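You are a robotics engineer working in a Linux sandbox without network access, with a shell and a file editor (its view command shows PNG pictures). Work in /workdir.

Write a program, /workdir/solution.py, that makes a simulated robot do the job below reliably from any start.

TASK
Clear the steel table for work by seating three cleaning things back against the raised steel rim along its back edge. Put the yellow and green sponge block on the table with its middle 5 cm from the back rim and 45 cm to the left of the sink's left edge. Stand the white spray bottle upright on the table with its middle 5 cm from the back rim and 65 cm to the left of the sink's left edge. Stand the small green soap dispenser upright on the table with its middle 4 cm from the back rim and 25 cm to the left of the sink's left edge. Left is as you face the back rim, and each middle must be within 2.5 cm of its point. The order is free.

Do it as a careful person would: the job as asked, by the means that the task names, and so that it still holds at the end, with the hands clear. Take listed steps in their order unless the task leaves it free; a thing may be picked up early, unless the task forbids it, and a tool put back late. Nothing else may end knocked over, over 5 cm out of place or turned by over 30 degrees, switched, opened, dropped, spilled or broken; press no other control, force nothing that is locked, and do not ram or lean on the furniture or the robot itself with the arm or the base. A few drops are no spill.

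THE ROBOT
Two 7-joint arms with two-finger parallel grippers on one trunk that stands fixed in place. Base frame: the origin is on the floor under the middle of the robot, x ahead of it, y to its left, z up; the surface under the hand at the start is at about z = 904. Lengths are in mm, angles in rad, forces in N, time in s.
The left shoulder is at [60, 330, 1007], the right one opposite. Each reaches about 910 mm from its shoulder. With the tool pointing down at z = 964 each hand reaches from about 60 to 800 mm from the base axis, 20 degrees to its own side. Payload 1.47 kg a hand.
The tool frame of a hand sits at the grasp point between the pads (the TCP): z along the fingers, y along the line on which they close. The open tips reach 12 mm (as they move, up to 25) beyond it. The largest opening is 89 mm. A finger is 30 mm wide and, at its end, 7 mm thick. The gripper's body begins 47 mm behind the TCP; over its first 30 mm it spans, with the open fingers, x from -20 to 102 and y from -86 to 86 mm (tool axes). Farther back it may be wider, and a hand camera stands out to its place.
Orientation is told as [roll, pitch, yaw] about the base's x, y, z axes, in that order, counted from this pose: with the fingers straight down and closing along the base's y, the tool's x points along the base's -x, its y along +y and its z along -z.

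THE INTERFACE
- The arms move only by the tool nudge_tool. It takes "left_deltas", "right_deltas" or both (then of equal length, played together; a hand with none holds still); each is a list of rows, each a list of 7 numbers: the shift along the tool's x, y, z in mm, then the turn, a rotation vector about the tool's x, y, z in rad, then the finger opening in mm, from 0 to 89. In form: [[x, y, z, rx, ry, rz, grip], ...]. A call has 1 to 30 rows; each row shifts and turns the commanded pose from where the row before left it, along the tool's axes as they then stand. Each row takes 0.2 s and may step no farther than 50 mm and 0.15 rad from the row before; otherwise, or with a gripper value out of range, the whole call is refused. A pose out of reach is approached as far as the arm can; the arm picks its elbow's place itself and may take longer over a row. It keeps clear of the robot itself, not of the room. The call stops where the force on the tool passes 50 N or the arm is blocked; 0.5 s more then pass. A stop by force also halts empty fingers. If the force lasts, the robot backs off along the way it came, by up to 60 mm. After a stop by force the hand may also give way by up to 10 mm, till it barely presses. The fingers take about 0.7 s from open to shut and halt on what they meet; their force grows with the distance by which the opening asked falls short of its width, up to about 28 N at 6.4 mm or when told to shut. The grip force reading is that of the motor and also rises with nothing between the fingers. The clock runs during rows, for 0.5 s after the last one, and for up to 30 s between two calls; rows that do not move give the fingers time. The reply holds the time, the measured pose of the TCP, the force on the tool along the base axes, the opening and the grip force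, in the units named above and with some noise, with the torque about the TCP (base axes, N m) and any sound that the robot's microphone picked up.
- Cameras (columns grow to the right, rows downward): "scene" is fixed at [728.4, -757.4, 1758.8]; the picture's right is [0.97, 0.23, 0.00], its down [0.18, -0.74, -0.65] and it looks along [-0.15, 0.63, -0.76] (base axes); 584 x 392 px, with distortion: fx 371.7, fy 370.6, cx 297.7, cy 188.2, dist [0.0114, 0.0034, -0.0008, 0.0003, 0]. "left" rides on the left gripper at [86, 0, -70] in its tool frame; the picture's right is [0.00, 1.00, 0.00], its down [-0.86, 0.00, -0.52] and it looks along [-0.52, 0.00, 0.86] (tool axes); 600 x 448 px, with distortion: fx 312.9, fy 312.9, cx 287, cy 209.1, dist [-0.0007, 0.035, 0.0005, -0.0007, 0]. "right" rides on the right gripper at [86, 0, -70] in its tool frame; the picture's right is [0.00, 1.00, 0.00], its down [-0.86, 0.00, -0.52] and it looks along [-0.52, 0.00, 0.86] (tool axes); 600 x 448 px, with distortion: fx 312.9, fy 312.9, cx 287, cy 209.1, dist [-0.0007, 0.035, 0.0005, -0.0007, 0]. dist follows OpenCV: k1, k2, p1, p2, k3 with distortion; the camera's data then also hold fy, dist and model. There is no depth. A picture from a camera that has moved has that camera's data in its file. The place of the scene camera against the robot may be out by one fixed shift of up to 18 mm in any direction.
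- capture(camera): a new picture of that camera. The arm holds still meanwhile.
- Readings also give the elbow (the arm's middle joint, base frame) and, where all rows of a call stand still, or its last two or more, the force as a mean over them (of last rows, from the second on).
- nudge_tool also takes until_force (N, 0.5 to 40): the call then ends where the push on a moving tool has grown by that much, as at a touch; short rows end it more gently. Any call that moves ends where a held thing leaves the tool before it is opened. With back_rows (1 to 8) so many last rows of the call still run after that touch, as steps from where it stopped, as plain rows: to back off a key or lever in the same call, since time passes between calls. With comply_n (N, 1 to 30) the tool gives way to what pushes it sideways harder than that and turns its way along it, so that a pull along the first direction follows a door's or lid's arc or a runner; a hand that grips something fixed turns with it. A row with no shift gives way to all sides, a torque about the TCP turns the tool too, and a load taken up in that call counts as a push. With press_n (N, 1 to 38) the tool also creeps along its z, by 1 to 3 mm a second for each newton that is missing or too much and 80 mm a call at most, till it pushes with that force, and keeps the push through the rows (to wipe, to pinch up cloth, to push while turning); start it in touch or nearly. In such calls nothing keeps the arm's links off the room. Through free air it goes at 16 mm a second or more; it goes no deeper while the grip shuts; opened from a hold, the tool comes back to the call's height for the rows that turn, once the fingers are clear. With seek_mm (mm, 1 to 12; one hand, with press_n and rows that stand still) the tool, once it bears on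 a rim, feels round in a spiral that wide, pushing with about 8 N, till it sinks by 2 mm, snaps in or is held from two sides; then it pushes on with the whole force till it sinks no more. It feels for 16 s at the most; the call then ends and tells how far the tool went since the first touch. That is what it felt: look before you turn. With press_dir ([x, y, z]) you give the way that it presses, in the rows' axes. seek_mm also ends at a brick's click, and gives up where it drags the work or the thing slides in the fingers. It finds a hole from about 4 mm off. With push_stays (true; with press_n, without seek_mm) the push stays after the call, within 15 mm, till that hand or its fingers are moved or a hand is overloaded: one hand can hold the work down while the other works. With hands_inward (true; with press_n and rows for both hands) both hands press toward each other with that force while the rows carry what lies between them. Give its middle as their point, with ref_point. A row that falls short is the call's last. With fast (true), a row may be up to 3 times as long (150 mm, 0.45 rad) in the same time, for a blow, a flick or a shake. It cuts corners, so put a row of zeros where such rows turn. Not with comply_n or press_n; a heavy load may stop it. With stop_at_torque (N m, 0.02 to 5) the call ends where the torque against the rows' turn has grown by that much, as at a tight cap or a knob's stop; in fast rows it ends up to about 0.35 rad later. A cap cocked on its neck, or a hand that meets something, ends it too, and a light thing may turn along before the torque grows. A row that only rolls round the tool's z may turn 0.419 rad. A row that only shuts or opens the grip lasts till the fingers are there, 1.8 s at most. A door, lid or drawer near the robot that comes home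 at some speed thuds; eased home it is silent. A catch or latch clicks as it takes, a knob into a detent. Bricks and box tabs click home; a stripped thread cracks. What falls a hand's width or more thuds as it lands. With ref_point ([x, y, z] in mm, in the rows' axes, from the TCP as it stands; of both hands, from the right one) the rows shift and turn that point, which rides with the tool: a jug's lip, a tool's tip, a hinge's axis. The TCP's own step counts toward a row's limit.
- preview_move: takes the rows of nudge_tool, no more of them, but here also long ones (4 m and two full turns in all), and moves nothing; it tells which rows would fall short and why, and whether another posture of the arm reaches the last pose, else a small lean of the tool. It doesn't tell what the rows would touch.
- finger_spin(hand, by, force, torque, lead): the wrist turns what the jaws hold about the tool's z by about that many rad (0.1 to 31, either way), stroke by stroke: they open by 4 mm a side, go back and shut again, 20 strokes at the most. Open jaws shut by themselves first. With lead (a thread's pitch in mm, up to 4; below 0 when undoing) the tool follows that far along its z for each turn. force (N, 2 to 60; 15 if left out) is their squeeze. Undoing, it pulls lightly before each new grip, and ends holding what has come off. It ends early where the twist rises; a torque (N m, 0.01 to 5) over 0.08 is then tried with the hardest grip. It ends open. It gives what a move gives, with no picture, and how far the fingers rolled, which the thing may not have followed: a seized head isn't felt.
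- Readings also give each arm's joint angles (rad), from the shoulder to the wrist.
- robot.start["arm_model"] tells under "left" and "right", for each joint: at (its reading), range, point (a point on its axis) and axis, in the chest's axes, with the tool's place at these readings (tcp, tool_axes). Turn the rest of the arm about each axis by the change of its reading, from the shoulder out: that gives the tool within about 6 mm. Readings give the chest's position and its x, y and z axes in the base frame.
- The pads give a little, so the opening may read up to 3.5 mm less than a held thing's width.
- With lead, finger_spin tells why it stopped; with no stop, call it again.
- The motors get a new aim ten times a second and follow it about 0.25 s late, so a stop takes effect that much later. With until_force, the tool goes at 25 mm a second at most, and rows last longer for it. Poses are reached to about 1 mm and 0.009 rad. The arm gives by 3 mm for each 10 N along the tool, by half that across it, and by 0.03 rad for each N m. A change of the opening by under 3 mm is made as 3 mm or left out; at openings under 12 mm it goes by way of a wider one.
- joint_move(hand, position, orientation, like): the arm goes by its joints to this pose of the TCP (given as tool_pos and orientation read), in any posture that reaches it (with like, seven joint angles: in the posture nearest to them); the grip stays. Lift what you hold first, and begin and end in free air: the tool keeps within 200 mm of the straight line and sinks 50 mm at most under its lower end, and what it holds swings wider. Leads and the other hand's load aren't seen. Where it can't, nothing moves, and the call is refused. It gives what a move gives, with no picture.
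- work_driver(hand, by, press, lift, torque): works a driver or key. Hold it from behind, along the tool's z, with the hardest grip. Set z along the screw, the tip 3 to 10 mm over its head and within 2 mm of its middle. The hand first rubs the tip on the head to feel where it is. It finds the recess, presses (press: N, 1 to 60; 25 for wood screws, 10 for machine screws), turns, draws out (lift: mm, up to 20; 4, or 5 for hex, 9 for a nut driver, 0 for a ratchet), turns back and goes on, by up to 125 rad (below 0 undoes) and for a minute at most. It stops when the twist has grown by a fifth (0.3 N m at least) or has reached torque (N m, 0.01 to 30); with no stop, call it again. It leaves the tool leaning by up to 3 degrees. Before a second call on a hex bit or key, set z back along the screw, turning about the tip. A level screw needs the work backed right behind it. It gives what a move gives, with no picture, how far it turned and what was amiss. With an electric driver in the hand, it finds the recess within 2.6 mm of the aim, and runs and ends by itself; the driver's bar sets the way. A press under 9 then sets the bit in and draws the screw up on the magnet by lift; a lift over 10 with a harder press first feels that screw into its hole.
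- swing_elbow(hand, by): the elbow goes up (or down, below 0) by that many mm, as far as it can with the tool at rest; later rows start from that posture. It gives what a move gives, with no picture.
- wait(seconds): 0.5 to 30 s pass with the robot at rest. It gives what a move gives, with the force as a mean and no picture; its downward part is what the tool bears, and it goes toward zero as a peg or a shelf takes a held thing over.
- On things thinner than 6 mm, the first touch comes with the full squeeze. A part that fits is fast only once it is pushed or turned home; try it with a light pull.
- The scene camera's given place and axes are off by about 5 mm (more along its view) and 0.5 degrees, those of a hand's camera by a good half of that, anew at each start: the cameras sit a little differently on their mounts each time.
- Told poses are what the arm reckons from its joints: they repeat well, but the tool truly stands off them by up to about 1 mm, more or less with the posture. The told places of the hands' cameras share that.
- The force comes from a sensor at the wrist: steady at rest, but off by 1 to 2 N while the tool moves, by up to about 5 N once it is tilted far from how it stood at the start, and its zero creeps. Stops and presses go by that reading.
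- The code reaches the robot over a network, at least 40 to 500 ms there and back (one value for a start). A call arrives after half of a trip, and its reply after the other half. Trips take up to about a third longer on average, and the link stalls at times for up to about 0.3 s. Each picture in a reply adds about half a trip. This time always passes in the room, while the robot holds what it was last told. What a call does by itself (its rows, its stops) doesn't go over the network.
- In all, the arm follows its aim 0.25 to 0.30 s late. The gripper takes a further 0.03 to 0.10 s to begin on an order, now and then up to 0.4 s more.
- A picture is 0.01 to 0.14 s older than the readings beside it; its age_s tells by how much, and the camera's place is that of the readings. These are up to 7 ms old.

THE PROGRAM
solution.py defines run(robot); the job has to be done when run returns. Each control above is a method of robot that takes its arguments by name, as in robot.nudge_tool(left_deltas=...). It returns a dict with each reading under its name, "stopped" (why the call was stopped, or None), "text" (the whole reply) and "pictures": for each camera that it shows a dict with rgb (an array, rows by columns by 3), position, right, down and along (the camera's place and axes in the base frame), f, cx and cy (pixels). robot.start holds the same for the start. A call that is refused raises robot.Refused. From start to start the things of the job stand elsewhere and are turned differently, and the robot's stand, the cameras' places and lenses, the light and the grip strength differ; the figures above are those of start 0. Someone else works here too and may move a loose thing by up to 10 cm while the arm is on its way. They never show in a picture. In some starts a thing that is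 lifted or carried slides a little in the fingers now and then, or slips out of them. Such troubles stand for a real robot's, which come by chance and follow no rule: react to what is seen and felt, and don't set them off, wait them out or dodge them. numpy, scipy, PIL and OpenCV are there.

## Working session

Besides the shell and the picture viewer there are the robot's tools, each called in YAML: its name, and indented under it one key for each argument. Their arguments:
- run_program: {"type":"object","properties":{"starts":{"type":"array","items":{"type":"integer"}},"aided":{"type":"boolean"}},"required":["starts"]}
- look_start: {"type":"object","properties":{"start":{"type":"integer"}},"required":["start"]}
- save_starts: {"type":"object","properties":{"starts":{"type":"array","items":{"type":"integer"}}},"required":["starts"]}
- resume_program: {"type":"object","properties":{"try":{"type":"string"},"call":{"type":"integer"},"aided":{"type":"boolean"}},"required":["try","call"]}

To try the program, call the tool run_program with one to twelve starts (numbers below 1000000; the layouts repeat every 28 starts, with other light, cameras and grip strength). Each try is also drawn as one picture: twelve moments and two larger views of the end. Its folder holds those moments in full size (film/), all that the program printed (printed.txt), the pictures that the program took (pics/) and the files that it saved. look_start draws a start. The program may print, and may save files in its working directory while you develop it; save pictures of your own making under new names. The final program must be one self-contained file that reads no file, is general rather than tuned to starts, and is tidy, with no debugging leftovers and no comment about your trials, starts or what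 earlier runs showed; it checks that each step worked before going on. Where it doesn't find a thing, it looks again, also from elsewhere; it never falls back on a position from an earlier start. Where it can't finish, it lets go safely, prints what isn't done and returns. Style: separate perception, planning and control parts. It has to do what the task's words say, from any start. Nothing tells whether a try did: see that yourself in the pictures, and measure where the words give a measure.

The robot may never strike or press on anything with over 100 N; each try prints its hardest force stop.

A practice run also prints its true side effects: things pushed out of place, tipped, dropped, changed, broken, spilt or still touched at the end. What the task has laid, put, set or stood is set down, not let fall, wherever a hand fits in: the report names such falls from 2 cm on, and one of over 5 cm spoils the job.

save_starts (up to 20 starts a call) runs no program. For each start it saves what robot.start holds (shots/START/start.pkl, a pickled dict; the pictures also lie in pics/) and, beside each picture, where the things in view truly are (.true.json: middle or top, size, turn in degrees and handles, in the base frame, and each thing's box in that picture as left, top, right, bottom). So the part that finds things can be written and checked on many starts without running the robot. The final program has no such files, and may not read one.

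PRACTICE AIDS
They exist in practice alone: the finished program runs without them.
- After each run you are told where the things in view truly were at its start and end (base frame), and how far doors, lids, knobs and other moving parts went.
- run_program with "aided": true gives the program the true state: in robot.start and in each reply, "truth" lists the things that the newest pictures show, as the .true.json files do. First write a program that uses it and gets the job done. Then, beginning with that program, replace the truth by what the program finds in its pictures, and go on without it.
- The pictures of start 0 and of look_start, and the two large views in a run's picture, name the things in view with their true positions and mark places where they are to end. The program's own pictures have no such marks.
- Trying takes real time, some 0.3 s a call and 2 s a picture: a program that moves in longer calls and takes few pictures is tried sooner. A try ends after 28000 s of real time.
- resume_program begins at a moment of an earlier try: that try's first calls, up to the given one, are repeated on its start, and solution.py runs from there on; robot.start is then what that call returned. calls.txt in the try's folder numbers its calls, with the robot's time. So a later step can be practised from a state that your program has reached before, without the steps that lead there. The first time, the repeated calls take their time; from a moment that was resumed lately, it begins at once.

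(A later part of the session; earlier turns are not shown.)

```bash
cd /workdir && python3 dev/ev.py 'runs/020*' | cut -c1-170; for s in 52 68; do echo "== $s"; awk '/^MOVE spray/{f=1} /^SURVEY/{f=0} f' runs/020_start$s/log.txt | grep -v "track s[op][ao]\|shot" | cut -c1-140 | sed -n '1p;13,70p'; done
```

```text
020_start52 spr 585 soa 2 spo 7 push [0.9, 0.9, 1.0, 0.1, 0.2] moves 3 reseat 0 maxtilt 93
      PRINT Starting over with the spray bottle: it slipped out of the fingers.
      PRINT Not done: the spray bottle was not found standing on the table.
020_start60 spr 2 soa 1 spo 7 push [0.1, 0.2, 0.1] moves 3 reseat 0 maxtilt 1
020_start61 spr 4 soa 5 spo 4 push [1.0, 0.4, 0.5] moves 3 reseat 0 maxtilt 1
020_start62 spr 6 soa 4 spo 6 push [0.1, 0.6, 0.3, 0.4] moves 4 reseat 0 maxtilt 1
020_start63 spr 4 soa 5 spo 4 push [0.3, 0.3, 0.6] moves 3 reseat 0 maxtilt 1
020_start64 spr 3 soa 0 spo 8 push [0.8, 1.4, 1.5, 0.8, 1.3, 0.4, 0.2, 0.3, 0.2] moves 6 reseat 3 [slide spr 27] [slide spr 25] maxtilt 16
      PRINT Starting over with the soap dispenser: it slipped out of the fingers.
020_start65 spr 3 soa 1 spo 6 push [0.0, 0.4, 0.5] moves 3 reseat 0 maxtilt 1
020_start66 spr 2 soa 4 spo 9 push [0.2, 0.3, 0.4] moves 3 reseat 0 maxtilt 1
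020_start67 spr 8 soa 7 spo 13 push [0.2, 0.1, 0.1] moves 4 reseat 0 maxtilt 1
      PRINT Starting over with the soap dispenser: it slipped out of the fingers.
020_start68 spr 354 soa 4 spo 4 push [0.7, 0.6, 0.5, 0.3, 0.3] moves 3 reseat 0 maxtilt 26
      PRINT Starting over with the spray bottle: it slipped out of the fingers.
      PRINT Not done: the spray bottle was not found standing on the table.
020_start69 spr 2 soa 3 spo 5 push [0.0, 0.2, 0.0, 0.3] moves 3 reseat 1 [slide soa 19] maxtilt 6
020_start70 spr 552 soa 3 spo 536 push [0.6, 0.4, 0.2, 1.6, 0.2, 0.2] moves 3 reseat 2 [slide spr 30] [slide soa 19] maxtilt 24
      PRINT Starting over with the spray bottle: it does not stand where it was set down.
      PRINT Starting over with the sponge: left arm: stopped in row 3 (left hand): the force on the tool passed its limit at 74 N (the readings are from after the sto
      PRINT Not done: the spray bottle was not found standing on the table.
      PRINT Not done: the sponge was not found standing on the table.
== 52
MOVE spray bottle left seat [ 610.4  -45.7 1100.9] [28.5  0.  80. ] place [ 772.3  100.3 1100.9] [30.  0. 80.] miss 0
    85.9 l [611.6, -42.5, 1100.9] F [-0.9, 0.4, -1.1] g 66.0 0.0 ([620.0, -36.0, 1039.0], -90.0, 1)
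        track spr [3.9 3.4] 0
    88.7 l [612.6, -41.7, 1100.5] F [0.0, 2.7, -1.7] g 32.4 22.9 ([617.0, -36.0, 1039.0], -92.0, 0)
        slip [ 0.  -6.  -4.5 -0.8  0. ] true rel [-59.5  -2.8  16.9] 0
    92.1 l [611.4, -42.6, 1129.4] F [-0.5, 1.4, -9.8] g 32.4 22.8 ([616.0, -38.0, 1068.0], -92.0, 0)
        slip [ 1.  -6.  -3.  -0.8 -1.5] true rel [-59.3  -2.2  17.1] 0
    95.8 l [632.3, -17.2, 1128.3] F [-0.1, 1.3, -9.8] g 34.4 1.3 ([629.0, -30.0, 1048.0], -85.0, 13) stopped in row 7 (left hand): the force
    97.2 l [631.2, -16.9, 1129.0] F [-0.4, 1.3, -9.4] g 34.4 22.7 ([629.0, -30.0, 1049.0], -85.0, 13)
SET_DOWN
    98.5 l [631.2, -17.0, 1129.0] F [-0.4, 1.1, -9.6] g 34.4 22.5 ([629.0, -30.0, 1049.0], -85.0, 13)
    101.0 l [631.6, -17.7, 1124.3] F [-0.3, 1.2, -5.5] g 34.4 22.3 ([629.0, -31.0, 1044.0], -85.0, 13) stopped in row 9 (left hand): the for
    102.9 l [631.9, -18.1, 1123.9] F [-0.4, 0.3, -2.5] g 41.5 0.0 ([629.0, -31.0, 1044.0], -84.0, 13)
    106.2 l [630.7, -16.6, 1101.7] F [0.0, 0.2, -0.6] g 42.0 0.4 ([629.0, -28.0, 1045.0], -84.0, 14)
    108.3 l [630.4, -16.3, 1101.7] F [-0.3, 0.2, -2.2] g 55.6 0.1 ([625.0, -24.0, 1045.0], -84.0, 15)
   give_way [ 0.1 -0.9  7.4]
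    109.6 l [630.4, -16.2, 1101.6] F [-0.3, 0.4, -1.9] g 55.6 0.1 ([625.0, -24.0, 1045.0], -84.0, 15)
    111.9 l [630.4, -16.2, 1101.6] F [-0.3, 0.0, -2.0] g 55.6 0.0 ([625.0, -24.0, 1045.0], -85.0, 15)
    115.4 l [558.0, -57.6, 1115.1] F [0.3, 0.0, -4.6] g 55.2 0.1 ([576.0, -52.0, 1040.0], -90.0, 18)
        track spr None
    117.5 l [558.0, -57.5, 1115.2] F [0.2, 0.0, -4.2] g 55.2 0.0 ([576.0, -52.0, 1040.0], -90.0, 18)
    122.1 l [631.2, -17.5, 1101.7] F [0.2, 0.5, -1.4] g 55.6 0.1 ([625.0, -25.0, 1045.0], -88.0, 15)
SET_DOWN
    123.4 l [631.1, -17.3, 1101.5] F [-0.1, 0.3, -1.6] g 55.6 0.0 ([625.0, -25.0, 1045.0], -88.0, 15)
    126.5 l [630.5, -16.6, 1090.9] F [0.1, 0.3, -1.3] g 55.6 0.1 ([619.0, -29.0, 1045.0], -89.0, 13)
    128.8 l [631.1, -16.4, 1091.0] F [0.0, 0.1, 0.2] g 42.0 0.5 ([618.0, -28.0, 1045.0], -89.0, 14)
    131.4 l [631.7, -17.7, 1097.3] F [-0.4, 1.1, -5.6] g 41.5 0.1 ([611.0, -24.0, 1040.0], -91.0, 4) stopped in row 7 (left hand): the force
    133.5 l [630.7, -17.2, 1096.7] F [-0.8, -0.3, -3.3] g 55.9 0.1 ([606.0, -21.0, 1041.0], -91.0, 3)
   give_way [-0.7 -0.6 -1.7]
    134.8 l [630.7, -17.2, 1096.7] F [-0.7, 0.0, -3.0] g 55.9 0.0 ([606.0, -21.0, 1041.0], -91.0, 3)
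    137.2 l [630.7, -17.2, 1096.7] F [-0.6, 0.0, -2.9] g 55.9 0.1 ([606.0, -21.0, 1041.0], -91.0, 3)
    140.7 l [558.2, -57.4, 1110.6] F [0.0, 1.4, -9.6] g 55.9 0.0 ([532.0, -59.0, 1054.0], -92.0, 3)
        track spr None
    142.8 l [558.3, -57.6, 1110.3] F [-0.3, 1.2, -9.7] g 55.9 0.0 ([532.0, -59.0, 1054.0], -92.0, 3)
    147.3 l [630.7, -17.3, 1097.2] F [-0.4, 0.4, -5.0] g 55.9 0.1 ([603.0, -19.0, 1040.0], -92.0, 4)
SET_DOWN
    148.6 l [630.4, -17.2, 1097.1] F [-0.4, 0.5, -3.1] g 55.9 0.0 ([603.0, -19.0, 1040.0], -92.0, 4)
    151.1 l [630.6, -17.4, 1091.7] F [-0.8, 0.5, -0.7] g 55.9 0.1 ([601.0, -22.0, 1040.0], -92.0, 3)
    153.2 l [630.9, -17.0, 1091.7] F [-0.6, 0.8, -1.4] g 42.0 0.3 ([602.0, -22.0, 1040.0], -92.0, 3)
    155.4 l [631.1, -17.9, 1096.4] F [0.0, 1.3, -6.9] g 42.0 0.0 ([603.0, -27.0, 1041.0], -91.0, 4) stopped in row 6 (left hand): the force 
    158.3 l [630.4, -18.6, 1095.6] F [-0.3, -0.5, -4.8] g 55.2 0.0 ([602.0, -25.0, 1041.0], -87.0, 3)
   give_way [ 0.1 -1.  -1.7]
    159.7 l [630.4, -18.6, 1095.7] F [-0.3, -0.3, -5.0] g 55.2 0.0 ([602.0, -25.0, 1041.0], -87.0, 3)
    161.2 l [632.4, -22.7, 1095.2] F [0.2, 2.0, -7.6] g 55.6 0.1 ([604.0, -27.0, 1040.0], -87.0, 2)
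    162.5 l [632.3, -22.9, 1095.4] F [0.0, 1.9, -7.5] g 55.6 0.0 ([603.0, -28.0, 1040.0], -87.0, 2)
    164.0 l [633.8, -17.7, 1096.0] F [-0.2, 0.6, -7.2] g 55.2 0.1 ([605.0, -23.0, 1040.0], -87.0, 3)
    165.3 l [633.8, -17.7, 1096.0] F [-0.2, 0.5, -7.2] g 55.2 0.0 ([605.0, -23.0, 1040.0], -87.0, 3)
    167.6 l [633.8, -17.7, 1095.9] F [-0.2, 0.3, -7.2] g 55.2 0.1 ([605.0, -23.0, 1040.0], -87.0, 3)
    171.1 l [561.0, -57.6, 1110.1] F [0.3, 1.6, -9.3] g 55.6 0.0 ([531.0, -63.0, 1054.0], -88.0, 3)
        track spr [-16.2  49.3] 178
    173.2 l [560.7, -57.6, 1110.4] F [0.2, 1.4, -9.8] g 55.6 0.1 ([531.0, -63.0, 1055.0], -88.0, 3)
LET_GO cpu 1 bench [ 1.6 -0.8] 0.0 | spr [112.2  54. ] -3 miss 182 | soa [-0.5 -2.2] 0 miss 94 | spo [ 2.3 -1.6] 0 miss 396 litter [[451.0, 
PRINT Starting over with the spray bottle: it slipped out of the fingers.
    175.3 l [561.8, -57.2, 1244.2] F [0.0, 1.1, -9.9] g 55.6 0.1 ([532.0, -63.0, 1189.0], -87.0, 3)
    179.0 l [400.9, 297.7, 1411.6] F [-0.6, 1.2, -8.8] g 55.6 0.1 ([391.0, 293.0, 1369.0], -108.0, 14)
    181.4 l [401.0, 297.4, 1411.9] F [-0.4, 0.7, -0.6] g 88.3 0.1 ([481.0, 614.0, 967.0], 158.0, 93) heard: thud
    182.7 l [399.8, 297.1, 1414.0] F [-0.4, 0.6, -0.7] g 88.3 0.0 ([485.0, 615.0, 931.0], 156.0, 91)
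        track spr None
    187.7 l [330.1, 260.2, 1403.5] F [0.4, -0.7, 0.8] g 88.3 0.0 
== 68
MOVE spray bottle left seat [ 397.8  341.4 1100.9] [70.  0. 80.] place [ 820.5  156.9 1100.9] [30.  0. 80.] miss 1
    71.2 l [397.2, 345.2, 1100.9] F [-0.7, 0.1, -0.1] g 65.9 0.0 ([400.0, 356.0, 1039.0], -90.0, 0)
        track spr [0.9 1.3] 1
    73.5 l [397.0, 345.1, 1101.0] F [-1.3, -0.1, -0.1] g 32.3 24.2 ([400.0, 355.0, 1039.0], -90.0, 0)
        slip [ 0.  -2.  -4.5  0.   0. ] true rel [-59.2  -0.3  21.1] 0
    76.2 l [398.1, 343.7, 1128.7] F [-0.5, -1.3, -6.8] g 34.9 2.0 ([405.0, 329.0, 1049.0], -85.0, 16)
    77.4 l [398.2, 344.1, 1128.8] F [-0.9, 0.0, -8.0] g 34.9 24.8 ([405.0, 328.0, 1049.0], -84.0, 17)
SET_DOWN
    78.6 l [398.2, 344.1, 1128.8] F [-0.9, 0.1, -8.0] g 34.9 24.9 ([405.0, 328.0, 1049.0], -84.0, 17)
    80.8 l [398.0, 344.5, 1125.3] F [-0.4, 0.2, -5.3] g 34.9 25.2 ([405.0, 328.0, 1045.0], -84.0, 17) stopped in row 8 (left hand): the forc
    82.5 l [398.2, 343.9, 1125.0] F [-0.9, -0.7, -1.6] g 41.9 0.1 ([408.0, 326.0, 1045.0], -84.0, 16)
    85.8 l [397.6, 344.0, 1101.1] F [-0.2, -1.0, 2.1] g 42.2 1.5 ([402.0, 320.0, 1045.0], -86.0, 14)
    87.7 l [398.4, 344.8, 1100.6] F [-0.3, -0.2, -3.6] g 55.7 0.0 ([403.0, 311.0, 1044.0], -88.0, 11)
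   give_way [ 0.6 -0.3  4.4]
    88.9 l [398.4, 344.8, 1100.7] F [-0.2, -0.5, -3.7] g 55.7 0.1 ([403.0, 311.0, 1044.0], -88.0, 11)
    90.2 l [403.4, 340.8, 1100.2] F [-0.5, -0.1, -5.1] g 55.7 0.0 ([406.0, 309.0, 1044.0], -88.0, 9)
    91.3 l [403.4, 340.9, 1100.3] F [-0.4, 0.0, -5.2] g 55.7 0.0 ([406.0, 309.0, 1044.0], -88.0, 9)
    93.4 l [403.4, 340.8, 1100.3] F [-0.2, 0.0, -5.5] g 55.7 0.1 ([406.0, 309.0, 1044.0], -88.0, 9)
    96.7 l [374.5, 262.2, 1115.0] F [-0.7, -0.1, -7.7] g 55.7 0.1 ([369.0, 218.0, 1055.0], -89.0, 16)
        track spr None
    98.4 l [374.5, 262.3, 1115.0] F [-0.9, -0.2, -7.7] g 55.7 0.2 ([369.0, 219.0, 1055.0], -89.0, 16)
    102.7 l [402.6, 340.7, 1100.9] F [-0.6, -0.3, 1.5] g 55.7 0.1 ([397.0, 294.0, 1045.0], -88.0, 20)
SET_DOWN
    103.9 l [402.6, 340.2, 1101.0] F [-0.5, -0.5, 0.9] g 55.7 0.0 ([397.0, 293.0, 1045.0], -88.0, 20)
    105.8 l [403.1, 340.2, 1099.2] F [-0.3, -0.7, 1.2] g 55.7 0.0 ([398.0, 293.0, 1045.0], -88.0, 20) stopped in row 6 (left hand): the forc
    107.5 l [403.2, 339.1, 1099.3] F [-0.3, -0.5, 1.1] g 55.7 0.1 ([398.0, 293.0, 1045.0], -88.0, 20) stopped in row 5 (left hand): the forc
    109.2 l [403.0, 340.2, 1099.0] F [-0.8, -0.5, 0.7] g 55.7 0.1 ([398.0, 293.0, 1045.0], -88.0, 20) stopped in row 5 (left hand): the forc
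    110.6 l [403.2, 339.9, 1099.3] F [-0.8, -0.3, 0.5] g 55.7 0.1 ([398.0, 293.0, 1045.0], -88.0, 20) stopped in row 4 (left hand): the forc
    112.6 l [402.7, 340.4, 1099.7] F [-1.1, -0.1, 0.6] g 41.6 0.3 ([396.0, 294.0, 1045.0], -88.0, 20)
    114.9 l [402.7, 340.0, 1099.7] F [-1.1, -0.4, 0.2] g 55.7 0.0 ([396.0, 294.0, 1045.0], -88.0, 20)
   give_way [-0.6  0.1 -0.7]
    116.0 l [402.7, 340.0, 1099.7] F [-0.9, -0.2, 0.1] g 55.7 0.0 ([396.0, 294.0, 1045.0], -88.0, 20)
    118.1 l [402.7, 340.0, 1099.7] F [-1.1, -0.4, 0.2] g 55.7 0.0 ([396.0, 294.0, 1045.0], -88.0, 20)
    121.5 l [374.9, 262.4, 1112.9] F [-0.7, -0.1, -7.4] g 55.7 0.0 ([373.0, 218.0, 1054.0], -88.0, 15)
        track spr None
    123.2 l [374.6, 262.2, 1112.7] F [-0.9, 0.0, -7.9] g 55.7 0.1 ([372.0, 218.0, 1054.0], -88.0, 15)
    127.5 l [402.8, 340.4, 1099.5] F [0.0, -0.3, 0.8] g 56.0 0.6 ([399.0, 289.0, 1044.0], -87.0, 24)
SET_DOWN
    128.7 l [402.8, 340.4, 1099.6] F [-0.1, -0.1, 1.1] g 56.0 0.6 ([399.0, 289.0, 1044.0], -87.0, 24)
    130.4 l [403.0, 339.8, 1098.6] F [-0.7, -0.3, 1.2] g 55.7 0.3 ([400.0, 289.0, 1044.0], -86.0, 24) stopped in row 6 (left hand): the forc
    132.2 l [403.1, 340.5, 1098.4] F [-0.4, 0.4, 1.7] g 55.7 0.0 ([400.0, 289.0, 1044.0], -86.0, 25) stopped in row 6 (left hand): the force
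    133.9 l [403.3, 340.0, 1098.5] F [-0.2, 0.2, 2.2] g 55.7 0.1 ([400.0, 289.0, 1044.0], -86.0, 25) stopped in row 5 (left hand): the force
    135.6 l [403.3, 340.5, 1098.3] F [-0.5, -0.1, 0.7] g 56.0 0.3 ([400.0, 289.0, 1044.0], -86.0, 25) stopped in row 5 (left hand): the forc
    137.5 l [403.3, 340.6, 1098.2] F [-0.4, 0.0, 0.1] g 41.9 0.7 ([396.0, 293.0, 1044.0], -86.0, 26)
    138.6 l [402.5, 340.0, 1101.9] F [-0.6, 0.0, -0.1] g 41.9 0.3 ([395.0, 292.0, 1044.0], -86.0, 25)
    140.5 l [402.5, 339.8, 1100.7] F [-0.6, 0.1, 0.1] g 56.0 0.2 ([400.0, 289.0, 1044.0], -85.0, 25)
   give_way [-0.5  0.2 -1. ]
    141.7 l [402.5, 339.8, 1100.7] F [-0.5, 0.1, 0.4] g 56.0 0.0 ([400.0, 289.0, 1044.0], -85.0, 25)
    143.8 l [402.5, 339.8, 1100.7] F [-0.6, 0.0, 0.1] g 56.0 0.2 ([400.0, 289.0, 1044.0], -85.0, 25)
    147.1 l [374.1, 262.1, 1114.7] F [-0.6, 0.1, -7.9] g 56.0 0.1 ([376.0, 218.0, 1055.0], -85.0, 15)
        track spr None
    148.7 l [374.1, 262.2, 1114.6] F [-0.4, 0.4, -8.0] g 56.0 0.1 ([376.0, 218.0, 1055.0], -85.0, 15)
LET_GO cpu 1 bench [2.9 5. ] 0.0 | spr [ 29.8 135.5] -5 miss 467 | soa [3.  3.5] 0 miss 434 | spo [1.9 4.7] -3 miss 522 litter [[758.0, 387.
PRINT Starting over with the spray bottle: it slipped out of the fingers.
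    150.6 l [375.0, 263.5, 1244.0] F [-0.3, 0.3, -7.9] g 56.0 0.0 ([376.0, 219.0, 1185.0], -85.0, 15)
    154.5 l [401.4, 297.7, 1412.6] F [0.2, -0.6, -8.0] g 56.0 0.5 ([389.0, 290.0, 1369.0], -155.0, 19)
    156.7 l [401.7, 297.9, 1411.2] F [0.6, -0.5, -8.0] g 89.0 0.1 ([398.0, 283.0, 1368.0], -154.0, 15)
    158.1 l [400.7, 297.3, 1412.2] F [0.2, -0.4, -7.7] g 89.0 0.0 ([400.0, 285.0, 1370.0], -154.0, 12)
TRUTH CHANGE spray bottle [401.0, 284.0, 1370.0] [388.0, 285.0, 1368.0] -154.0 -153.0 20
```

```bash
cd /workdir && ls && ls src dev runs | head -120 && wc -l src/*
```

```text
dev
mont.py
pics
runs
shots
solution.py
src
start0
summ.py
v
dev:
aid1.py
aid2.py
base.py
build.sh
c1.py
c2.py
c3.py
d2.py
d3.py
data.py
diag.py
e1.py
e2.py
e3.py
e4.py
ev.py
geo.py
kin.py
load.py
m1.py
m2.py
m3.py
m4.py
m5.py
m6.py
m7.py
mom.py
mv.py
o1.py
o2.py
o3.py
ov.py
rec.py
refine.py
sh.py
show.py
showh.py
sv.py
tb.py
tf.py
tf2.py
tg.py
th.py
th2.py
tn.py
tp1.py
tp2.py
tplan.py
tw.py

runs:
003_start2
004_start19
005_start0
006_start0
006_start4
007_start21
008_start21
009_start0
010_start0
011_start1
011_start3
011_start4
011_start5
011_start6
011_start7
011_start8
011_start9
012_start10
012_start11
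012_start12
012_start13
012_start3
012_start4
012_start5
012_start6
012_start7
012_start8
013_start10
013_start14
013_start15
013_start16
013_start17
013_start18
013_start19
013_start20
013_start5
013_start8
014_start0
014_start12
014_start14
014_start18
014_start19
014_start2
014_start22
014_start23
014_start24
014_start3
014_start6
014_start8
015_start0
015_start25
016_start26
016_start27
016_start29
016_start30
016_start31
016_start32
016_start33
016_start34
016_start35
016_start36
016_start37
016_start38
017_start26
017_start27
017_start30
017_start32
017_start36
   20 src/00_head.py
  209 src/10_shapes.py
  377 src/20_perception.py
  487 src/30_plan.py
  123 src/40_control.py
  291 src/50_job.py
 1507 total
```

```bash
cd /workdir && cat src/00_head.py src/10_shapes.py src/40_control.py
```

```text
"""Seat a sponge, a spray bottle and a soap dispenser along the back rim of a steel table.

Parts: shapes (what things, room and robot look like), perception (pictures to poses),
planning (poses to checked tool paths), control (paths to robot calls) and the job itself.
Lengths are in mm and angles in rad, in the base frame unless said otherwise.
"""
from collections import namedtuple
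from copy import copy
from functools import cache
from itertools import islice, product

import cv2
import numpy as np
from scipy.spatial.transform import Rotation

TABLE_Z = 904.0
DEG = np.pi / 180
UP = np.array([0.0, 0.0, 1.0])
HANDS = ("left", "right")


# ======================================================================================
# Shapes
# ======================================================================================

class Frame:
    """A rigid pose: origin p and axes R (as columns)."""

    def __init__(self, p=(0, 0, 0), R=np.eye(3)):
        self.p, self.R = np.array(p, float), np.array(R, float)

    def __mul__(self, other):
        return Frame(self.p + self.R @ other.p, self.R @ other.R)

    def inverse(self):
        return Frame(-self.R.T @ self.p, self.R.T)

    def outward(self, points):
        return np.asarray(points, float) @ self.R.T + self.p

    def inward(self, points):
        return (np.asarray(points, float) - self.p) @ self.R

    def shifted(self, by):
        return Frame(self.p + by, self.R)

    def angle_to(self, other):
        return np.arccos(np.clip((np.sum(self.R * other.R) - 1) / 2, -1, 1))

    @property
    def yaw(self):
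        return np.arctan2(self.R[1, 0], self.R[0, 0])


def turn(axis, angle):
    """The rotation about coordinate axis 0, 1 or 2."""
    R = np.eye(3)
    i, j = (axis + 1) % 3, (axis + 2) % 3
    R[i, i] = R[j, j] = np.cos(angle)
    R[j, i], R[i, j] = np.sin(angle), -np.sin(angle)
    return R


def wrap(angle):
    return (angle + np.pi) % (2 * np.pi) - np.pi


def on_table(x, y, yaw=0.0):
    return Frame((x, y, TABLE_Z), turn(2, yaw))


class Solid:
    """A union of upright prisms: rows of (x, y, half x, half y, corner radius, bottom, top)."""

    def __init__(self, prisms):
        x, y, a, b, self.radius, bottom, top = np.array(prisms, float).T
        self.middle = np.column_stack([x, y, (bottom + top) / 2])
        self.half = np.column_stack([a - self.radius, b - self.radius, (top - bottom) / 2])
        self.low = np.array([min(x - a), min(y - b), min(bottom)])
        self.high = np.array([max(x + a), max(y + b), max(top)])

    def distance(self, points):
        """Signed distance of points, given in the solid's own frame."""
        d = np.abs(points[:, None] - self.middle) - self.half
        side = (np.hypot(np.maximum(d[..., 0], 0), np.maximum(d[..., 1], 0))
                + np.minimum(np.maximum(d[..., 0], d[..., 1]), 0) - self.radius)
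        outside = np.hypot(np.maximum(side, 0), np.maximum(d[..., 2], 0))
        return (outside + np.minimum(np.maximum(side, d[..., 2]), 0)).min(axis=1)

    def touches(self, points, radii):
        near = np.all((points > self.low - radii[:, None]) & (points < self.high + radii[:, None]), axis=1)
        return near.any() and bool((self.distance(points[near]) < radii[near]).any())


def block(x0, x1, y0, y1, bottom, top):
    return (x0 + x1) / 2, (y0 + y1) / 2, (x1 - x0) / 2, (y1 - y0) / 2, 0, bottom, top


def post(x, y, radius, bottom, top):
    return x, y, radius, radius, radius, bottom, top


def ring(z, x, a, b, radius, per_corner=5):
    """Points round a level rounded rectangle."""
    angles = np.concatenate([np.linspace(k, k + 1, per_corner) for k in range(4)]) * np.pi / 2
    signs = np.repeat([(1, 1), (-1, 1), (-1, -1), (1, -1)], per_corner, axis=0)
    xy = signs * (a - radius, b - radius) + radius * np.column_stack([np.cos(angles), np.sin(angles)])
    return np.column_stack([xy[:, 0] + x, xy[:, 1], np.full(len(xy), float(z))])


PLAIN, GREEN, YELLOW, ORANGE, PARTLY_GREEN, PARTLY_ORANGE = range(1, 7)


class Shape:
    """A thing in its own frame: origin under its middle, x along its width, z up.

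    It is built of parts (colour, sections); a section is (z, x, half x, half y, corner radius).
    """

    def __init__(self, body, head=()):
        self.slabs, prisms, head_prisms = [], [], []
        for index, (colour, sections) in enumerate([*body, *head]):
            for lower, upper in zip(sections, sections[1:]):
                self.slabs.append((colour, ring(*lower), ring(*upper)))
                lower, upper = np.array(lower, float), np.array(upper, float)
                count = 1 + int(np.abs(upper - lower)[1:4].max() / 4)
                for k in range(count):
                    z, x, a, b, radius = lower + (upper - lower) * (k + 0.5) / count
                    half = (upper[0] - lower[0]) / count / 2
                    (prisms if index < len(body) else head_prisms).append((x, 0, a, b, radius, z - half, z + half))
        self.colours = [colour for colour, _, _ in self.slabs]
        self.corners = np.array([np.vstack(rings) for _, *rings in self.slabs])
        self.solid, self.head = Solid(prisms + head_prisms), Solid(head_prisms) if head else None
        self.hull = np.unique(self.corners.reshape(-1, 3).round(1), axis=0)
        self.middle = np.array([(self.solid.low[0] + self.solid.high[0]) / 2, 0, self.solid.high[2] / 2])

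    def lowest(self, pose):
        return pose.outward(self.hull)[:, 2].min()


SPRAY, SOAP, SPONGE = "spray bottle", "soap dispenser", "sponge"
SHAPES = {
    SPRAY: Shape([
        (PLAIN, [(0, 0, 50, 26, 26), (7, 0, 52, 27.5, 27.5)]),
        (PARTLY_ORANGE, [(7, 0, 52, 27.5, 27.5), (45, 0, 52, 27.5, 27.5), (97, 0, 52, 27.5, 27.5)]),
        (PLAIN, [(97, 0, 52, 27.5, 27.5), (110, 0, 50, 26.5, 26.5), (147, 0, 32, 18, 18), (170, 0, 17, 14.5, 14.5),
                 (178, 0, 13.5, 13.5, 13.5), (207.5, 0, 13.5, 13.5, 13.5)]),
        (ORANGE, [(207.5, 0, 16, 16, 16), (227, 0, 16, 16, 16)]),
        (ORANGE, [(227, 0, 11.5, 11.5, 11.5), (239, 0, 11.5, 11.5, 11.5)]),
    ], [
        (PLAIN, [(228, -33, 5, 12, 3), (239, -23, 14, 12, 3)]),
        (PLAIN, [(239, -12.5, 24.5, 12, 3), (250, 6, 40, 12, 3), (263, 9, 37, 12, 3), (268, 16, 30, 10, 3)]),
        (ORANGE, [(252, 52.5, 6.5, 7.5, 2), (266, 52.5, 6.5, 7.5, 2)]),
        (ORANGE, [(200, 42, 2, 6, 1), (223, 43.5, 3.5, 6.5, 1), (246, 37.5, 4, 6.5, 1)]),
    ]),
    SOAP: Shape([
        (GREEN, [(0, 0, 37, 22.5, 22.5), (4, 0, 39, 24, 24), (19, 0, 39, 24, 24)]),
        (PARTLY_GREEN, [(19, 0, 39, 24, 24), (71, 0, 39, 24, 24)]),
        (GREEN, [(71, 0, 39, 24, 24), (79, 0, 38, 23, 23), (86.5, 0, 31.5, 20, 20), (107, 0, 12.5, 12.5, 12.5),
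                 (119, 0, 12.5, 12.5, 12.5)]),
        (PLAIN, [(119, 0, 15.5, 15.5, 15.5), (133, 0, 15.5, 15.5, 15.5)]),
        (PLAIN, [(133, 0, 4, 4, 4), (157, 0, 4, 4, 4)]),
    ], [
        (PLAIN, [(157, 1, 12, 10.5, 4.5), (165.5, 1, 12, 10.5, 4.5)]),
        (PLAIN, [(157, 16, 6, 9.3, 2), (164.5, 16, 6, 9.3, 2)]),
        (PLAIN, [(157, 29, 9.5, 7, 5), (164.5, 29, 9.5, 7, 5)]),
        (PLAIN, [(151, 33, 3, 3, 3), (157, 33, 3, 3, 3)]),
    ]),
    SPONGE: Shape([
        (YELLOW, [(0, 0, 47, 32, 7), (24, 0, 47, 32, 7)]),
        (GREEN, [(24, 0, 47, 32, 7), (32, 0, 47, 32, 7)]),
    ]),
}
# Where each thing shows its colour: (colour, [(distance ahead of its axis, height)]).
MARKS = {SPRAY: (ORANGE, [(52, 260), (42, 222), (0, 218), (0, 55)]), SOAP: (GREEN, [(0, 85), (0, 45)]),
         SPONGE: (GREEN, [(0, 32)])}

# The bench frame lies on the table where the line of the sink's left edge meets the back rim;
# its x points into the rim and its y to the left.
GOALS = {SPRAY: (-50.0, 650.0), SOAP: (-40.0, 250.0), SPONGE: (-50.0, 450.0)}
TABLE_DEPTH, TABLE_LENGTH, RIM_HEIGHT = 680.0, 1290.0, 100.0
SINK_MIDDLE, SINK_HALF, SINK_CORNER = (-385.0, -192.5), 200.0, 70.0        # its outline as it looks from above
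TABLE_TOP = Solid([block(-TABLE_DEPTH, 40, -1000, TABLE_LENGTH, -300, 0)])
BACK_RIM = Solid([block(0, 300, -1000, TABLE_LENGTH, 0, RIM_HEIGHT), block(20, 300, -1000, TABLE_LENGTH, 0, 1500)])
FITTINGS = Solid([
    block(-1500, 40, TABLE_LENGTH, TABLE_LENGTH + 300, -300, 1500),     # side wall
    block(-320, -60, -290, -155, 0, 380),                               # tap and overflow tube
    post(-385, -440, 60, 0, 280),                                       # dish soap
    block(-775, -555, 990, 1080, -60, 18),                              # can opener: plate
    block(-768, -675, 1008, 1058, -150, 115),                           # can opener: head
    block(-925, -725, 1013, 1053, 85, 152),                             # can opener: crank
    block(-250, 0, 1105, TABLE_LENGTH, 0, 110),                         # cup and box in the corner
])
STAND = Solid([post(-105, 0, 30, 700, 1550), post(-105, 0, 90, 1550, 1800)])


def finger_reach(opening):
    """How far the finger tips stand out beyond the TCP."""
    return np.sqrt(54.7 ** 2 - (35 - (89 - opening) / 2) ** 2) - 30


@cache
def finger_spheres(opening):
    """Spheres (x, y, z, radius) in the tool frame that fill the two fingers."""
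    tip, half = finger_reach(opening), opening / 2
    one = [(x, half + 3.5, tip - 3.5, 3.5) for x in (-11.5, 0, 11.5)]
    one += [(x, half + 7, tip - back, 7) for x in (-8, 8) for back in (16, 26, 36)]
    one += [(0, half + 13, tip - 52, 13), (0, 0.72 * half + 41, tip - 78, 14)]
    return np.array(one + [(x, -y, z, r) for x, y, z, r in one])


# Edges (from, to, outward) of an open finger that its hand's camera sees against the room.
FINGER_EDGES = [((15, 52, 9), (15, 52, -4), (0, 1, 0)), ((15, 46, 10.8), (15, 50, 10.8), (0, 0, 1)),
                ((11, 44.6, 11), (-10, 44.6, 11), (0, -1, 0)), ((-15, 44.7, 6), (-15, 44.7, -20), (0, -1, 0))]

PALM_SPHERES = np.array(
    [(x, y, -66, 20) for x in (-17, 17) for y in (-32, 0, 32)]
    + [(0, y, z, 40) for y in (-16, 16) for z in (-95, -128)]
    + [(-38, 0, -100, 30), (90, 0, -83, 22), (62, 0, -104, 18), (0, 0, -170, 48)], float)

# Spheres (link, x, y, z, radius) of the arm when it points straight up, counted from its shoulder.
ARM_SPHERES = np.array(
    [(0, 0, 0, z, 70) for z in (-220, -150, -80)]
    + [(2, 0, y, 0, 62) for y in (-55, 0, 55)] + [(2, 0, y, 90, 55) for y in (-40, 40)] + [(2, 0, 0, 160, 55)]
    + [(3, 15, 0, 225, 55)] + [(3, 52, y, 293, 55) for y in (-60, 0, 60)]
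    + [(4, 10, y, 355, 50) for y in (-45, 45)] + [(4, -25, 0, z, 50) for z in (410, 465)]
    + [(5, -25, y, 520, 42) for y in (-25, 25)] + [(5, -25, y, z, 42) for y in (-48, 48) for z in (578, 635)]
    + [(6, -25, 0, 635, 48), (6, -63, 0, 640, 48), (6, -101, 0, 632, 44), (6, -101, 0, 675, 44)], float)


# ======================================================================================
# Control
# ======================================================================================

class Trouble(Exception):
    """A step did not go as planned."""


class Driver:
    """Turns waypoints into robot calls, checks that they were reached and keeps the latest readings."""

    FREE, NEAR, CREEP = 36.0, 8.0, 1.2        # mm per row
    FELL_SHORT = "it fell short"

    def __init__(self, robot):
        self.robot, self.reading = robot, robot.start
        self.heading = dict.fromkeys(HANDS, 0.0)
        self.asked = dict.fromkeys(HANDS, OPEN)
        self.unladen = dict.fromkeys(HANDS, 0.0)

    def tool(self, hand):
        turned = Rotation.from_euler("xyz", self.reading[hand + "_orientation"]).as_matrix()
        return Frame(self.reading[hand + "_tool_pos"], turned @ np.diag([-1.0, 1.0, -1.0]))

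    def way(self, hand):
        return waypoint(self.tool(hand), self.heading[hand])

    def posture(self, hand):
        return np.array(self.reading[hand + "_joint angles"])

    def opening(self, hand):
        return self.reading[hand + "_opening"]

    def squeeze(self, hand):
        return self.reading[hand + "_finger_force"]

    def force(self, hand):
        return np.array(self.reading[hand + "_force"])

    def feel(self, hand):
        """The mean force on a hand at rest."""
        self.call(self.robot.wait, seconds=0.5)
        return self.force(hand)

    def tare(self, hand):
        self.unladen[hand] = self.feel(hand)[2]

    def bears_weight(self, hand):
        return self.unladen[hand] - self.feel(hand)[2] > 1.5

    def call(self, control, **arguments):
        """Makes a robot call; tells why it was stopped or refused, if it was."""
        try:
            self.reading = control(**arguments)
        except self.robot.Refused as refusal:
            return f"refused: {refusal}"
        return self.reading["stopped"]

    def send(self, hand, rows, **options):
        return self.call(self.robot.nudge_tool, **{hand + "_deltas": np.array(rows, float).tolist()}, **options)

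    def slide(self, hand, end, step, **options):
        """Moves straight to a waypoint, easing in and out; tells why it stopped early, if it did."""
        start = self.way(hand)
        if np.linalg.norm(end[:3] - start[:3]) < 2 and np.abs(end[3:] - start[3:]).max() < 0.02:
            return None
        count = len(between(start, end, step, min(0.13, 0.007 * step + 0.01)))
        pace = np.concatenate([[0.3, 0.7], np.ones(count - 2), [0.7, 0.3]]) if count > 3 else np.ones(count)
        ways = start + np.outer(np.cumsum(pace) / pace.sum(), end - start)
        for chunk in np.array_split(ways, -(-len(ways) // 30)):
            rows, last = [], self.tool(hand)
            for tool in map(tool_frame, chunk):
                change = last.inverse() * tool
                rows.append([*change.p, *Rotation.from_matrix(change.R).as_rotvec(), self.asked[hand]])
                last = tool
            stopped = self.send(hand, rows, **options)
            self.heading[hand] = chunk[len(chunk) // 2 if stopped else -1][3]
            if stopped:
                return stopped
            tool = self.tool(hand)
            if np.linalg.norm(tool.p - last.p) > 9 or tool.angle_to(last) > 0.08:
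                return self.FELL_SHORT
        return None

    def follow(self, hand, way, step, **options):
        """A slide that has to get there."""
        stopped = self.slide(hand, way, step, **options)
        if stopped:
            raise Trouble(f"{hand} arm: {stopped}")

    def grip(self, hand, opening, rows=1):
        """Brings the fingers to an opening, evenly over so many rows."""
        openings = np.linspace(self.opening(hand), opening, rows + 1)[1:]
        self.asked[hand] = opening
        self.send(hand, [[0] * 6 + [np.clip(g, 0, OPEN)] for g in [*openings, opening, opening]])

    def lower(self, hand, floor, touch):
        """Creeps down until the force has grown by `touch`, to the height `floor` at most."""
        end, before = self.way(hand), self.force(hand)[2]
        end[2] = floor
        for _ in range(4):
            stopped = self.slide(hand, end, self.CREEP, until_force=touch)
            if not stopped or self.force(hand)[2] - before > 0.5 * touch:
                return

    def give_way(self, hand, free):
        """Steps aside from what leans on the hand, until the sideways force is `free` again."""
        for _ in range(5):
            push = (self.feel(hand) - free) * (1, 1, 0)
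            if np.linalg.norm(push) < 0.8:
                return
            self.slide(hand, moved(self.way(hand), 6 * push / np.linalg.norm(push)), 2 * self.CREEP, until_force=5)

    def take_posture(self, hand, way, posture):
        tool = tool_frame(way)
        orientation = Rotation.from_matrix(tool.R @ np.diag([-1.0, 1.0, -1.0])).as_euler("xyz")
        stopped = self.call(self.robot.joint_move, hand=hand, position=tool.p.tolist(),
                            orientation=orientation.tolist(), like=posture.tolist())
        if stopped:
            raise Trouble(f"{hand} arm: {stopped}")
        self.heading[hand] = way[3]
```

```bash
cd /workdir && cat src/50_job.py
```

```text
# ======================================================================================
# The job
# ======================================================================================

TOLERANCE = 25.0     # what the task allows
AIM = 18.0           # a thing that is measured to be farther off than this is moved again
ATTEMPTS = 16        # moves in all
HITCHES = 14         # stops and new grips in one move
SLACK = 9.0          # how far a thing may slide down in the fingers before it is gripped afresh

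# The jaws shut to `shut`, then read within `held`, and are just off the thing at `loose`.
# A change of `touch` in the force means that the table bears the thing, or that it has met something.
Handling = namedtuple("Handling", "shut held loose touch")
HANDLING = {
    SPRAY: Handling(shut=0, held=(26, 41), loose=42, touch=5.0),
    SOAP: Handling(shut=0, held=(26, 38), loose=39, touch=2.6),
    SPONGE: Handling(shut=44, held=(42, 52), loose=72, touch=3.0),
}


def gap(name, pose, other):
    """The distance and the turn between two poses of a standing thing."""
    ends = 2 if name == SPONGE else 1
    return np.linalg.norm(pose.p - other.p), abs(wrap(ends * (pose.yaw - other.yaw))) / ends


class Job:
    """Looks, plans and moves one thing at a time until all three are seen at their places."""

    def __init__(self, robot):
        self.driver = Driver(robot)
        self.eyes = Eyes(robot, {hand: self.driver.tool(hand) for hand in HANDS})
        self.world = World({hand: Arm(hand, robot.start) for hand in HANDS})

    def run(self):
        for arm in self.world.arms.values():
            self.unfold(arm)
            self.eyes.calibrate(arm.hand)
        self.survey()
        idle = 0
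        for _ in range(ATTEMPTS):
            pending = [name for name in SHAPES if self.world.miss(name) > AIM]
            if not pending or idle > 1:
                break
            move = plan_move(self.now(), [name for name in pending if name in self.world.things])
            idle = 0 if move else idle + 1
            if move:
                self.make(move)
            self.survey()

    def report(self):
        for name in SHAPES:
            if name not in self.world.things:
                print(f"Not done: the {name} was not found standing on the table.")
            elif self.world.miss(name) > TOLERANCE:
                print(f"Not done: the {name} is {self.world.miss(name):.0f} mm from its place.")

    def now(self):
        """The world with the arms as they stand."""
        self.world.postures = {hand: self.driver.posture(hand) for hand in HANDS}
        return self.world

    # ---- the empty hand

    def unfold(self, arm):
        """Brings an arm from its start to its home."""
        driver, hand = self.driver, arm.hand
        ways = self.now().first_route(arm, driver.tool(hand))
        if ways:
            driver.heading[hand] = ways[0][3]
        self.go_home(arm, ways)

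    def withdraw(self, arm):
        """Brings an arm home from wherever it is."""
        driver, hand, world = self.driver, arm.hand, self.now()
        trip = (arm, driver.posture(hand), driver.way(hand), arm.home, driver.asked[hand])
        found = world.route(*trip) or world.tight().route(*trip)
        self.go_home(arm, found and found[0])

    def go_home(self, arm, ways):
        """Follows a way home; without one, or if it is blocked, the hand feels its way up first."""
        driver, hand = self.driver, arm.hand
        if not ways or any(driver.slide(hand, way, driver.FREE) for way in ways[1:]):
            here = driver.way(hand)
            driver.slide(hand, moved(here, max(HOVER_Z + 60 - here[2], 10) * UP), driver.NEAR, until_force=8)
        if driver.asked[hand] != OPEN:
            driver.grip(hand, OPEN)
        driver.take_posture(hand, arm.home, arm.home_posture())

    # ---- looking

    def views_from(self, arm, lookout):
        """The view from a lookout, if the arm can go there safely."""
        driver, hand = self.driver, arm.hand
        if self.now().trace(arm, driver.posture(hand), [arm.home, lookout], OPEN) is None:
            return []
        driver.slide(hand, lookout, driver.FREE)
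        view = self.eyes.view(hand)
        self.go_home(arm, [lookout, arm.home])
        return [view]

    def survey(self):
        """Looks from more and more places until the known poses are borne out or all things are found anew."""
        arms, views = self.world.arms.values(), [self.eyes.view(hand) for hand in HANDS]
        for count, lookouts in enumerate(zip(*(arm.lookouts for arm in arms)), 1):
            if self.bears_out(views):
                return
            for arm, lookout in zip(arms, lookouts):
                views += self.views_from(arm, lookout)
            if count > 1 and self.take_stock(views):
                return

    def bears_out(self, views):
        world = self.world
        return len(world.things) == len(SHAPES) and all(
            self.agrees(name, track(name, views, world.things, world.bench)) for name in SHAPES)

    def agrees(self, name, pose):
        known = self.world.things.get(name)
        return pose is not None and known is not None and np.all(np.less(gap(name, pose, known), (7, 10 * DEG)))

    def take_stock(self, views):
        """Finds the bench and what stands on it; tells whether all three things are there."""
        world = self.world
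        world.bench = world.bench or find_bench(views)
        if world.bench is not None:
            world.things, world.litter = find_things(views, world.bench), find_litter(views, world.bench)
        return len(world.things) == len(SHAPES)

    def watch(self, view, names):
        """The poses at which a view shows things; it is trouble if one of them has been moved."""
        world = self.world
        poses = {name: track(name, [view], world.things, world.bench) for name in names}
        for name, pose in poses.items():
            if pose is not None and has_moved(name, view, world.things, pose):
                world.things[name] = pose
                raise Trouble(f"the {name} has been moved")
        return poses

    # ---- one move

    def make(self, move):
        """Tries a move; whatever comes of it, the arm ends at home with nothing in its hand."""
        try:
            move = self.approach(move)
            self.close_in(move)
            self.carry(move)
        except Trouble as trouble:
            print(f"Starting over with the {move.name}: {trouble}.")
        self.withdraw(move.arm)

    def approach(self, move):
        """Brings the open hand in front of the thing, looking on the way; gives the move aimed anew from there."""
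        driver, hand, name = self.driver, move.arm.hand, move.name
        driver.asked[hand] = move.grasp.opening
        for start, end in zip(move.reach, move.reach[1:]):
            for way in between(start, end, 100 if end[2] < HOVER_Z else np.inf, np.inf):
                driver.follow(hand, way, driver.FREE)
                seen = self.watch(self.eyes.view(hand), self.world.things)[name]
        if seen is None:
            raise Trouble("it is not where it was")
        known, self.world.things[name] = self.world.things[name], seen
        if np.any(np.greater(gap(name, seen, known), (12, 14 * DEG))):
            raise Trouble("it does not stand as was thought")
        return move._replace(seat=moved(move.seat, seen.p - known.p),
                             carry=[moved(move.carry[0], seen.p - known.p), *move.carry[1:]])

    def close_in(self, move):
        """Brings the fingers round the thing; in trouble they back out again."""
        driver, hand = self.driver, move.arm.hand
        driver.tare(hand)
        try:
            for back in (40, 0):
                driver.follow(hand, backed_off(move.seat, back), driver.NEAR, until_force=10)
                self.watch(self.eyes.view(hand, 2), [move.name])
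        except Trouble:
            driver.slide(hand, backed_off(move.seat, STAND_OFF), driver.NEAR)
            raise

    def carry(self, move):
        """Takes the thing to its place in short legs; whenever it has slipped, it is set down and gripped afresh."""
        hold = Hold(move.name, move.grasp.load)
        legs = [way for start, end in zip(move.carry, move.carry[1:]) for way in between(start, end, 80, 0.7)]
        try:
            self.lift(move, hold, move.seat)
            for _ in range(len(legs) + HITCHES):
                if not self.sits_well(move, hold):
                    self.lift(move, hold, self.seat_anew(move))
                    legs = legs or move.carry[-1:]
                elif not legs:
                    return
                elif self.advance(move, legs[0]):
                    legs = legs[1:]
            raise Trouble("it keeps slipping or sticking")
        finally:
            self.let_go(move, hold)

    def holds(self, move):
        low, high = HANDLING[move.name].held
        return low < self.driver.opening(move.arm.hand) < high and self.driver.squeeze(move.arm.hand) > 2.5

    def lift(self, move, hold, seat):
        """Grips the thing between the fingers and raises it to the height at which it is carried."""
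        driver, hand = self.driver, move.arm.hand
        driver.grip(hand, HANDLING[move.name].shut, 3)
        if not self.holds(move):
            raise Trouble("the fingers missed it")
        hold.begin(self.eyes.view(hand, 2), driver.tool(hand))
        driver.follow(hand, moved(seat, (move.carry[-1][2] - move.place[2]) * UP), driver.NEAR)

    def sits_well(self, move, hold):
        """Feels and looks whether the thing hangs as it should, and whether the others have kept their places."""
        hand, name, world = move.arm.hand, move.name, self.world
        if not self.holds(move):
            raise Trouble("it slipped out of the fingers")
        view, tool = self.eyes.view(hand, 2), self.driver.tool(hand)
        hold.update(view, tool)
        world.things[name] = hold.pose(tool)
        self.watch(view, [other for other in world.things if other != name])
        return hold.drop(tool) < SLACK

    def advance(self, move, way):
        """Carries the thing toward a waypoint until the force changes; tells whether it got there."""
        driver, hand, touch = self.driver, move.arm.hand, HANDLING[move.name].touch
        start, before = driver.way(hand), driver.force(hand)
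        stopped = driver.slide(hand, way, driver.NEAR, until_force=touch)
        if stopped == driver.FELL_SHORT:
            raise Trouble("the arm can't take it any farther")
        if stopped and np.hypot(*(driver.force(hand) - before)[:2]) > touch + 2:
            driver.slide(hand, start, driver.NEAR)
            raise Trouble("it has met something")
        return not stopped

    def set_down(self, move):
        """Lowers the thing until the table bears it, eases the jaws off and frees them from it."""
        driver, hand, handling = self.driver, move.arm.hand, HANDLING[move.name]
        place, free = place_below(move, driver.way(hand)), driver.feel(hand)
        driver.lower(hand, place[2] - 10, handling.touch)
        driver.grip(hand, handling.loose, 3)
        driver.slide(hand, place, 2 * driver.CREEP, until_force=8)
        driver.grip(hand, move.grasp.release, 3)
        driver.give_way(hand, free)

    def find_released(self, move, view, way):
        """Where a view shows a thing standing that was let go at a waypoint; None if it is not there."""
        world, pose = self.world, tool_frame(way) * move.grasp.load
        expected = world.things[move.name] = on_table(*pose.p[:2], pose.yaw)
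        seen = track(move.name, [view], world.things, world.bench)
        if seen is None or np.linalg.norm(seen.p - expected.p) > 35:
            return None
        world.things[move.name] = seen
        return moved(way, seen.p - expected.p)

    def seat_anew(self, move):
        """Sets the thing down and brings the opened fingers to their seat on it, wherever it has come to stand."""
        driver, hand = self.driver, move.arm.hand
        self.set_down(move)
        seat = self.find_released(move, self.eyes.view(hand, 2), place_below(move, driver.way(hand)))
        if seat is None:
            raise Trouble("it does not stand where it was set down")
        driver.follow(hand, seat, driver.NEAR, until_force=8)
        return seat

    def let_go(self, move, hold):
        """Sets the thing down if it is still on the hand, and backs the hand off it until it stays behind."""
        driver, hand = self.driver, move.arm.hand
        if self.holds(move) or driver.bears_weight(hand):
            self.set_down(move)
        for again in (False, True, True):
            if again:
                driver.slide(hand, backed_off(driver.way(hand), -STAND_OFF), driver.NEAR, until_force=8)
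                self.set_down(move)
            here = driver.way(hand)
            wide = move.name == SPONGE and (again or self.world.has_room_to_open(here, SPONGE))
            driver.grip(hand, OPEN if wide else move.grasp.release, 5)
            driver.slide(hand, backed_off(here, STAND_OFF), driver.NEAR)
            view = self.eyes.view(hand, 2)
            stands = self.find_released(move, view, place_below(move, here)) is not None
            if not driver.bears_weight(hand) and (stands or not hold.update(view, driver.tool(hand))):
                return


def run(robot):
    job = Job(robot)
    try:
        job.run()
    except Trouble as trouble:
        print(f"Giving up: {trouble}.")
    job.report()
```

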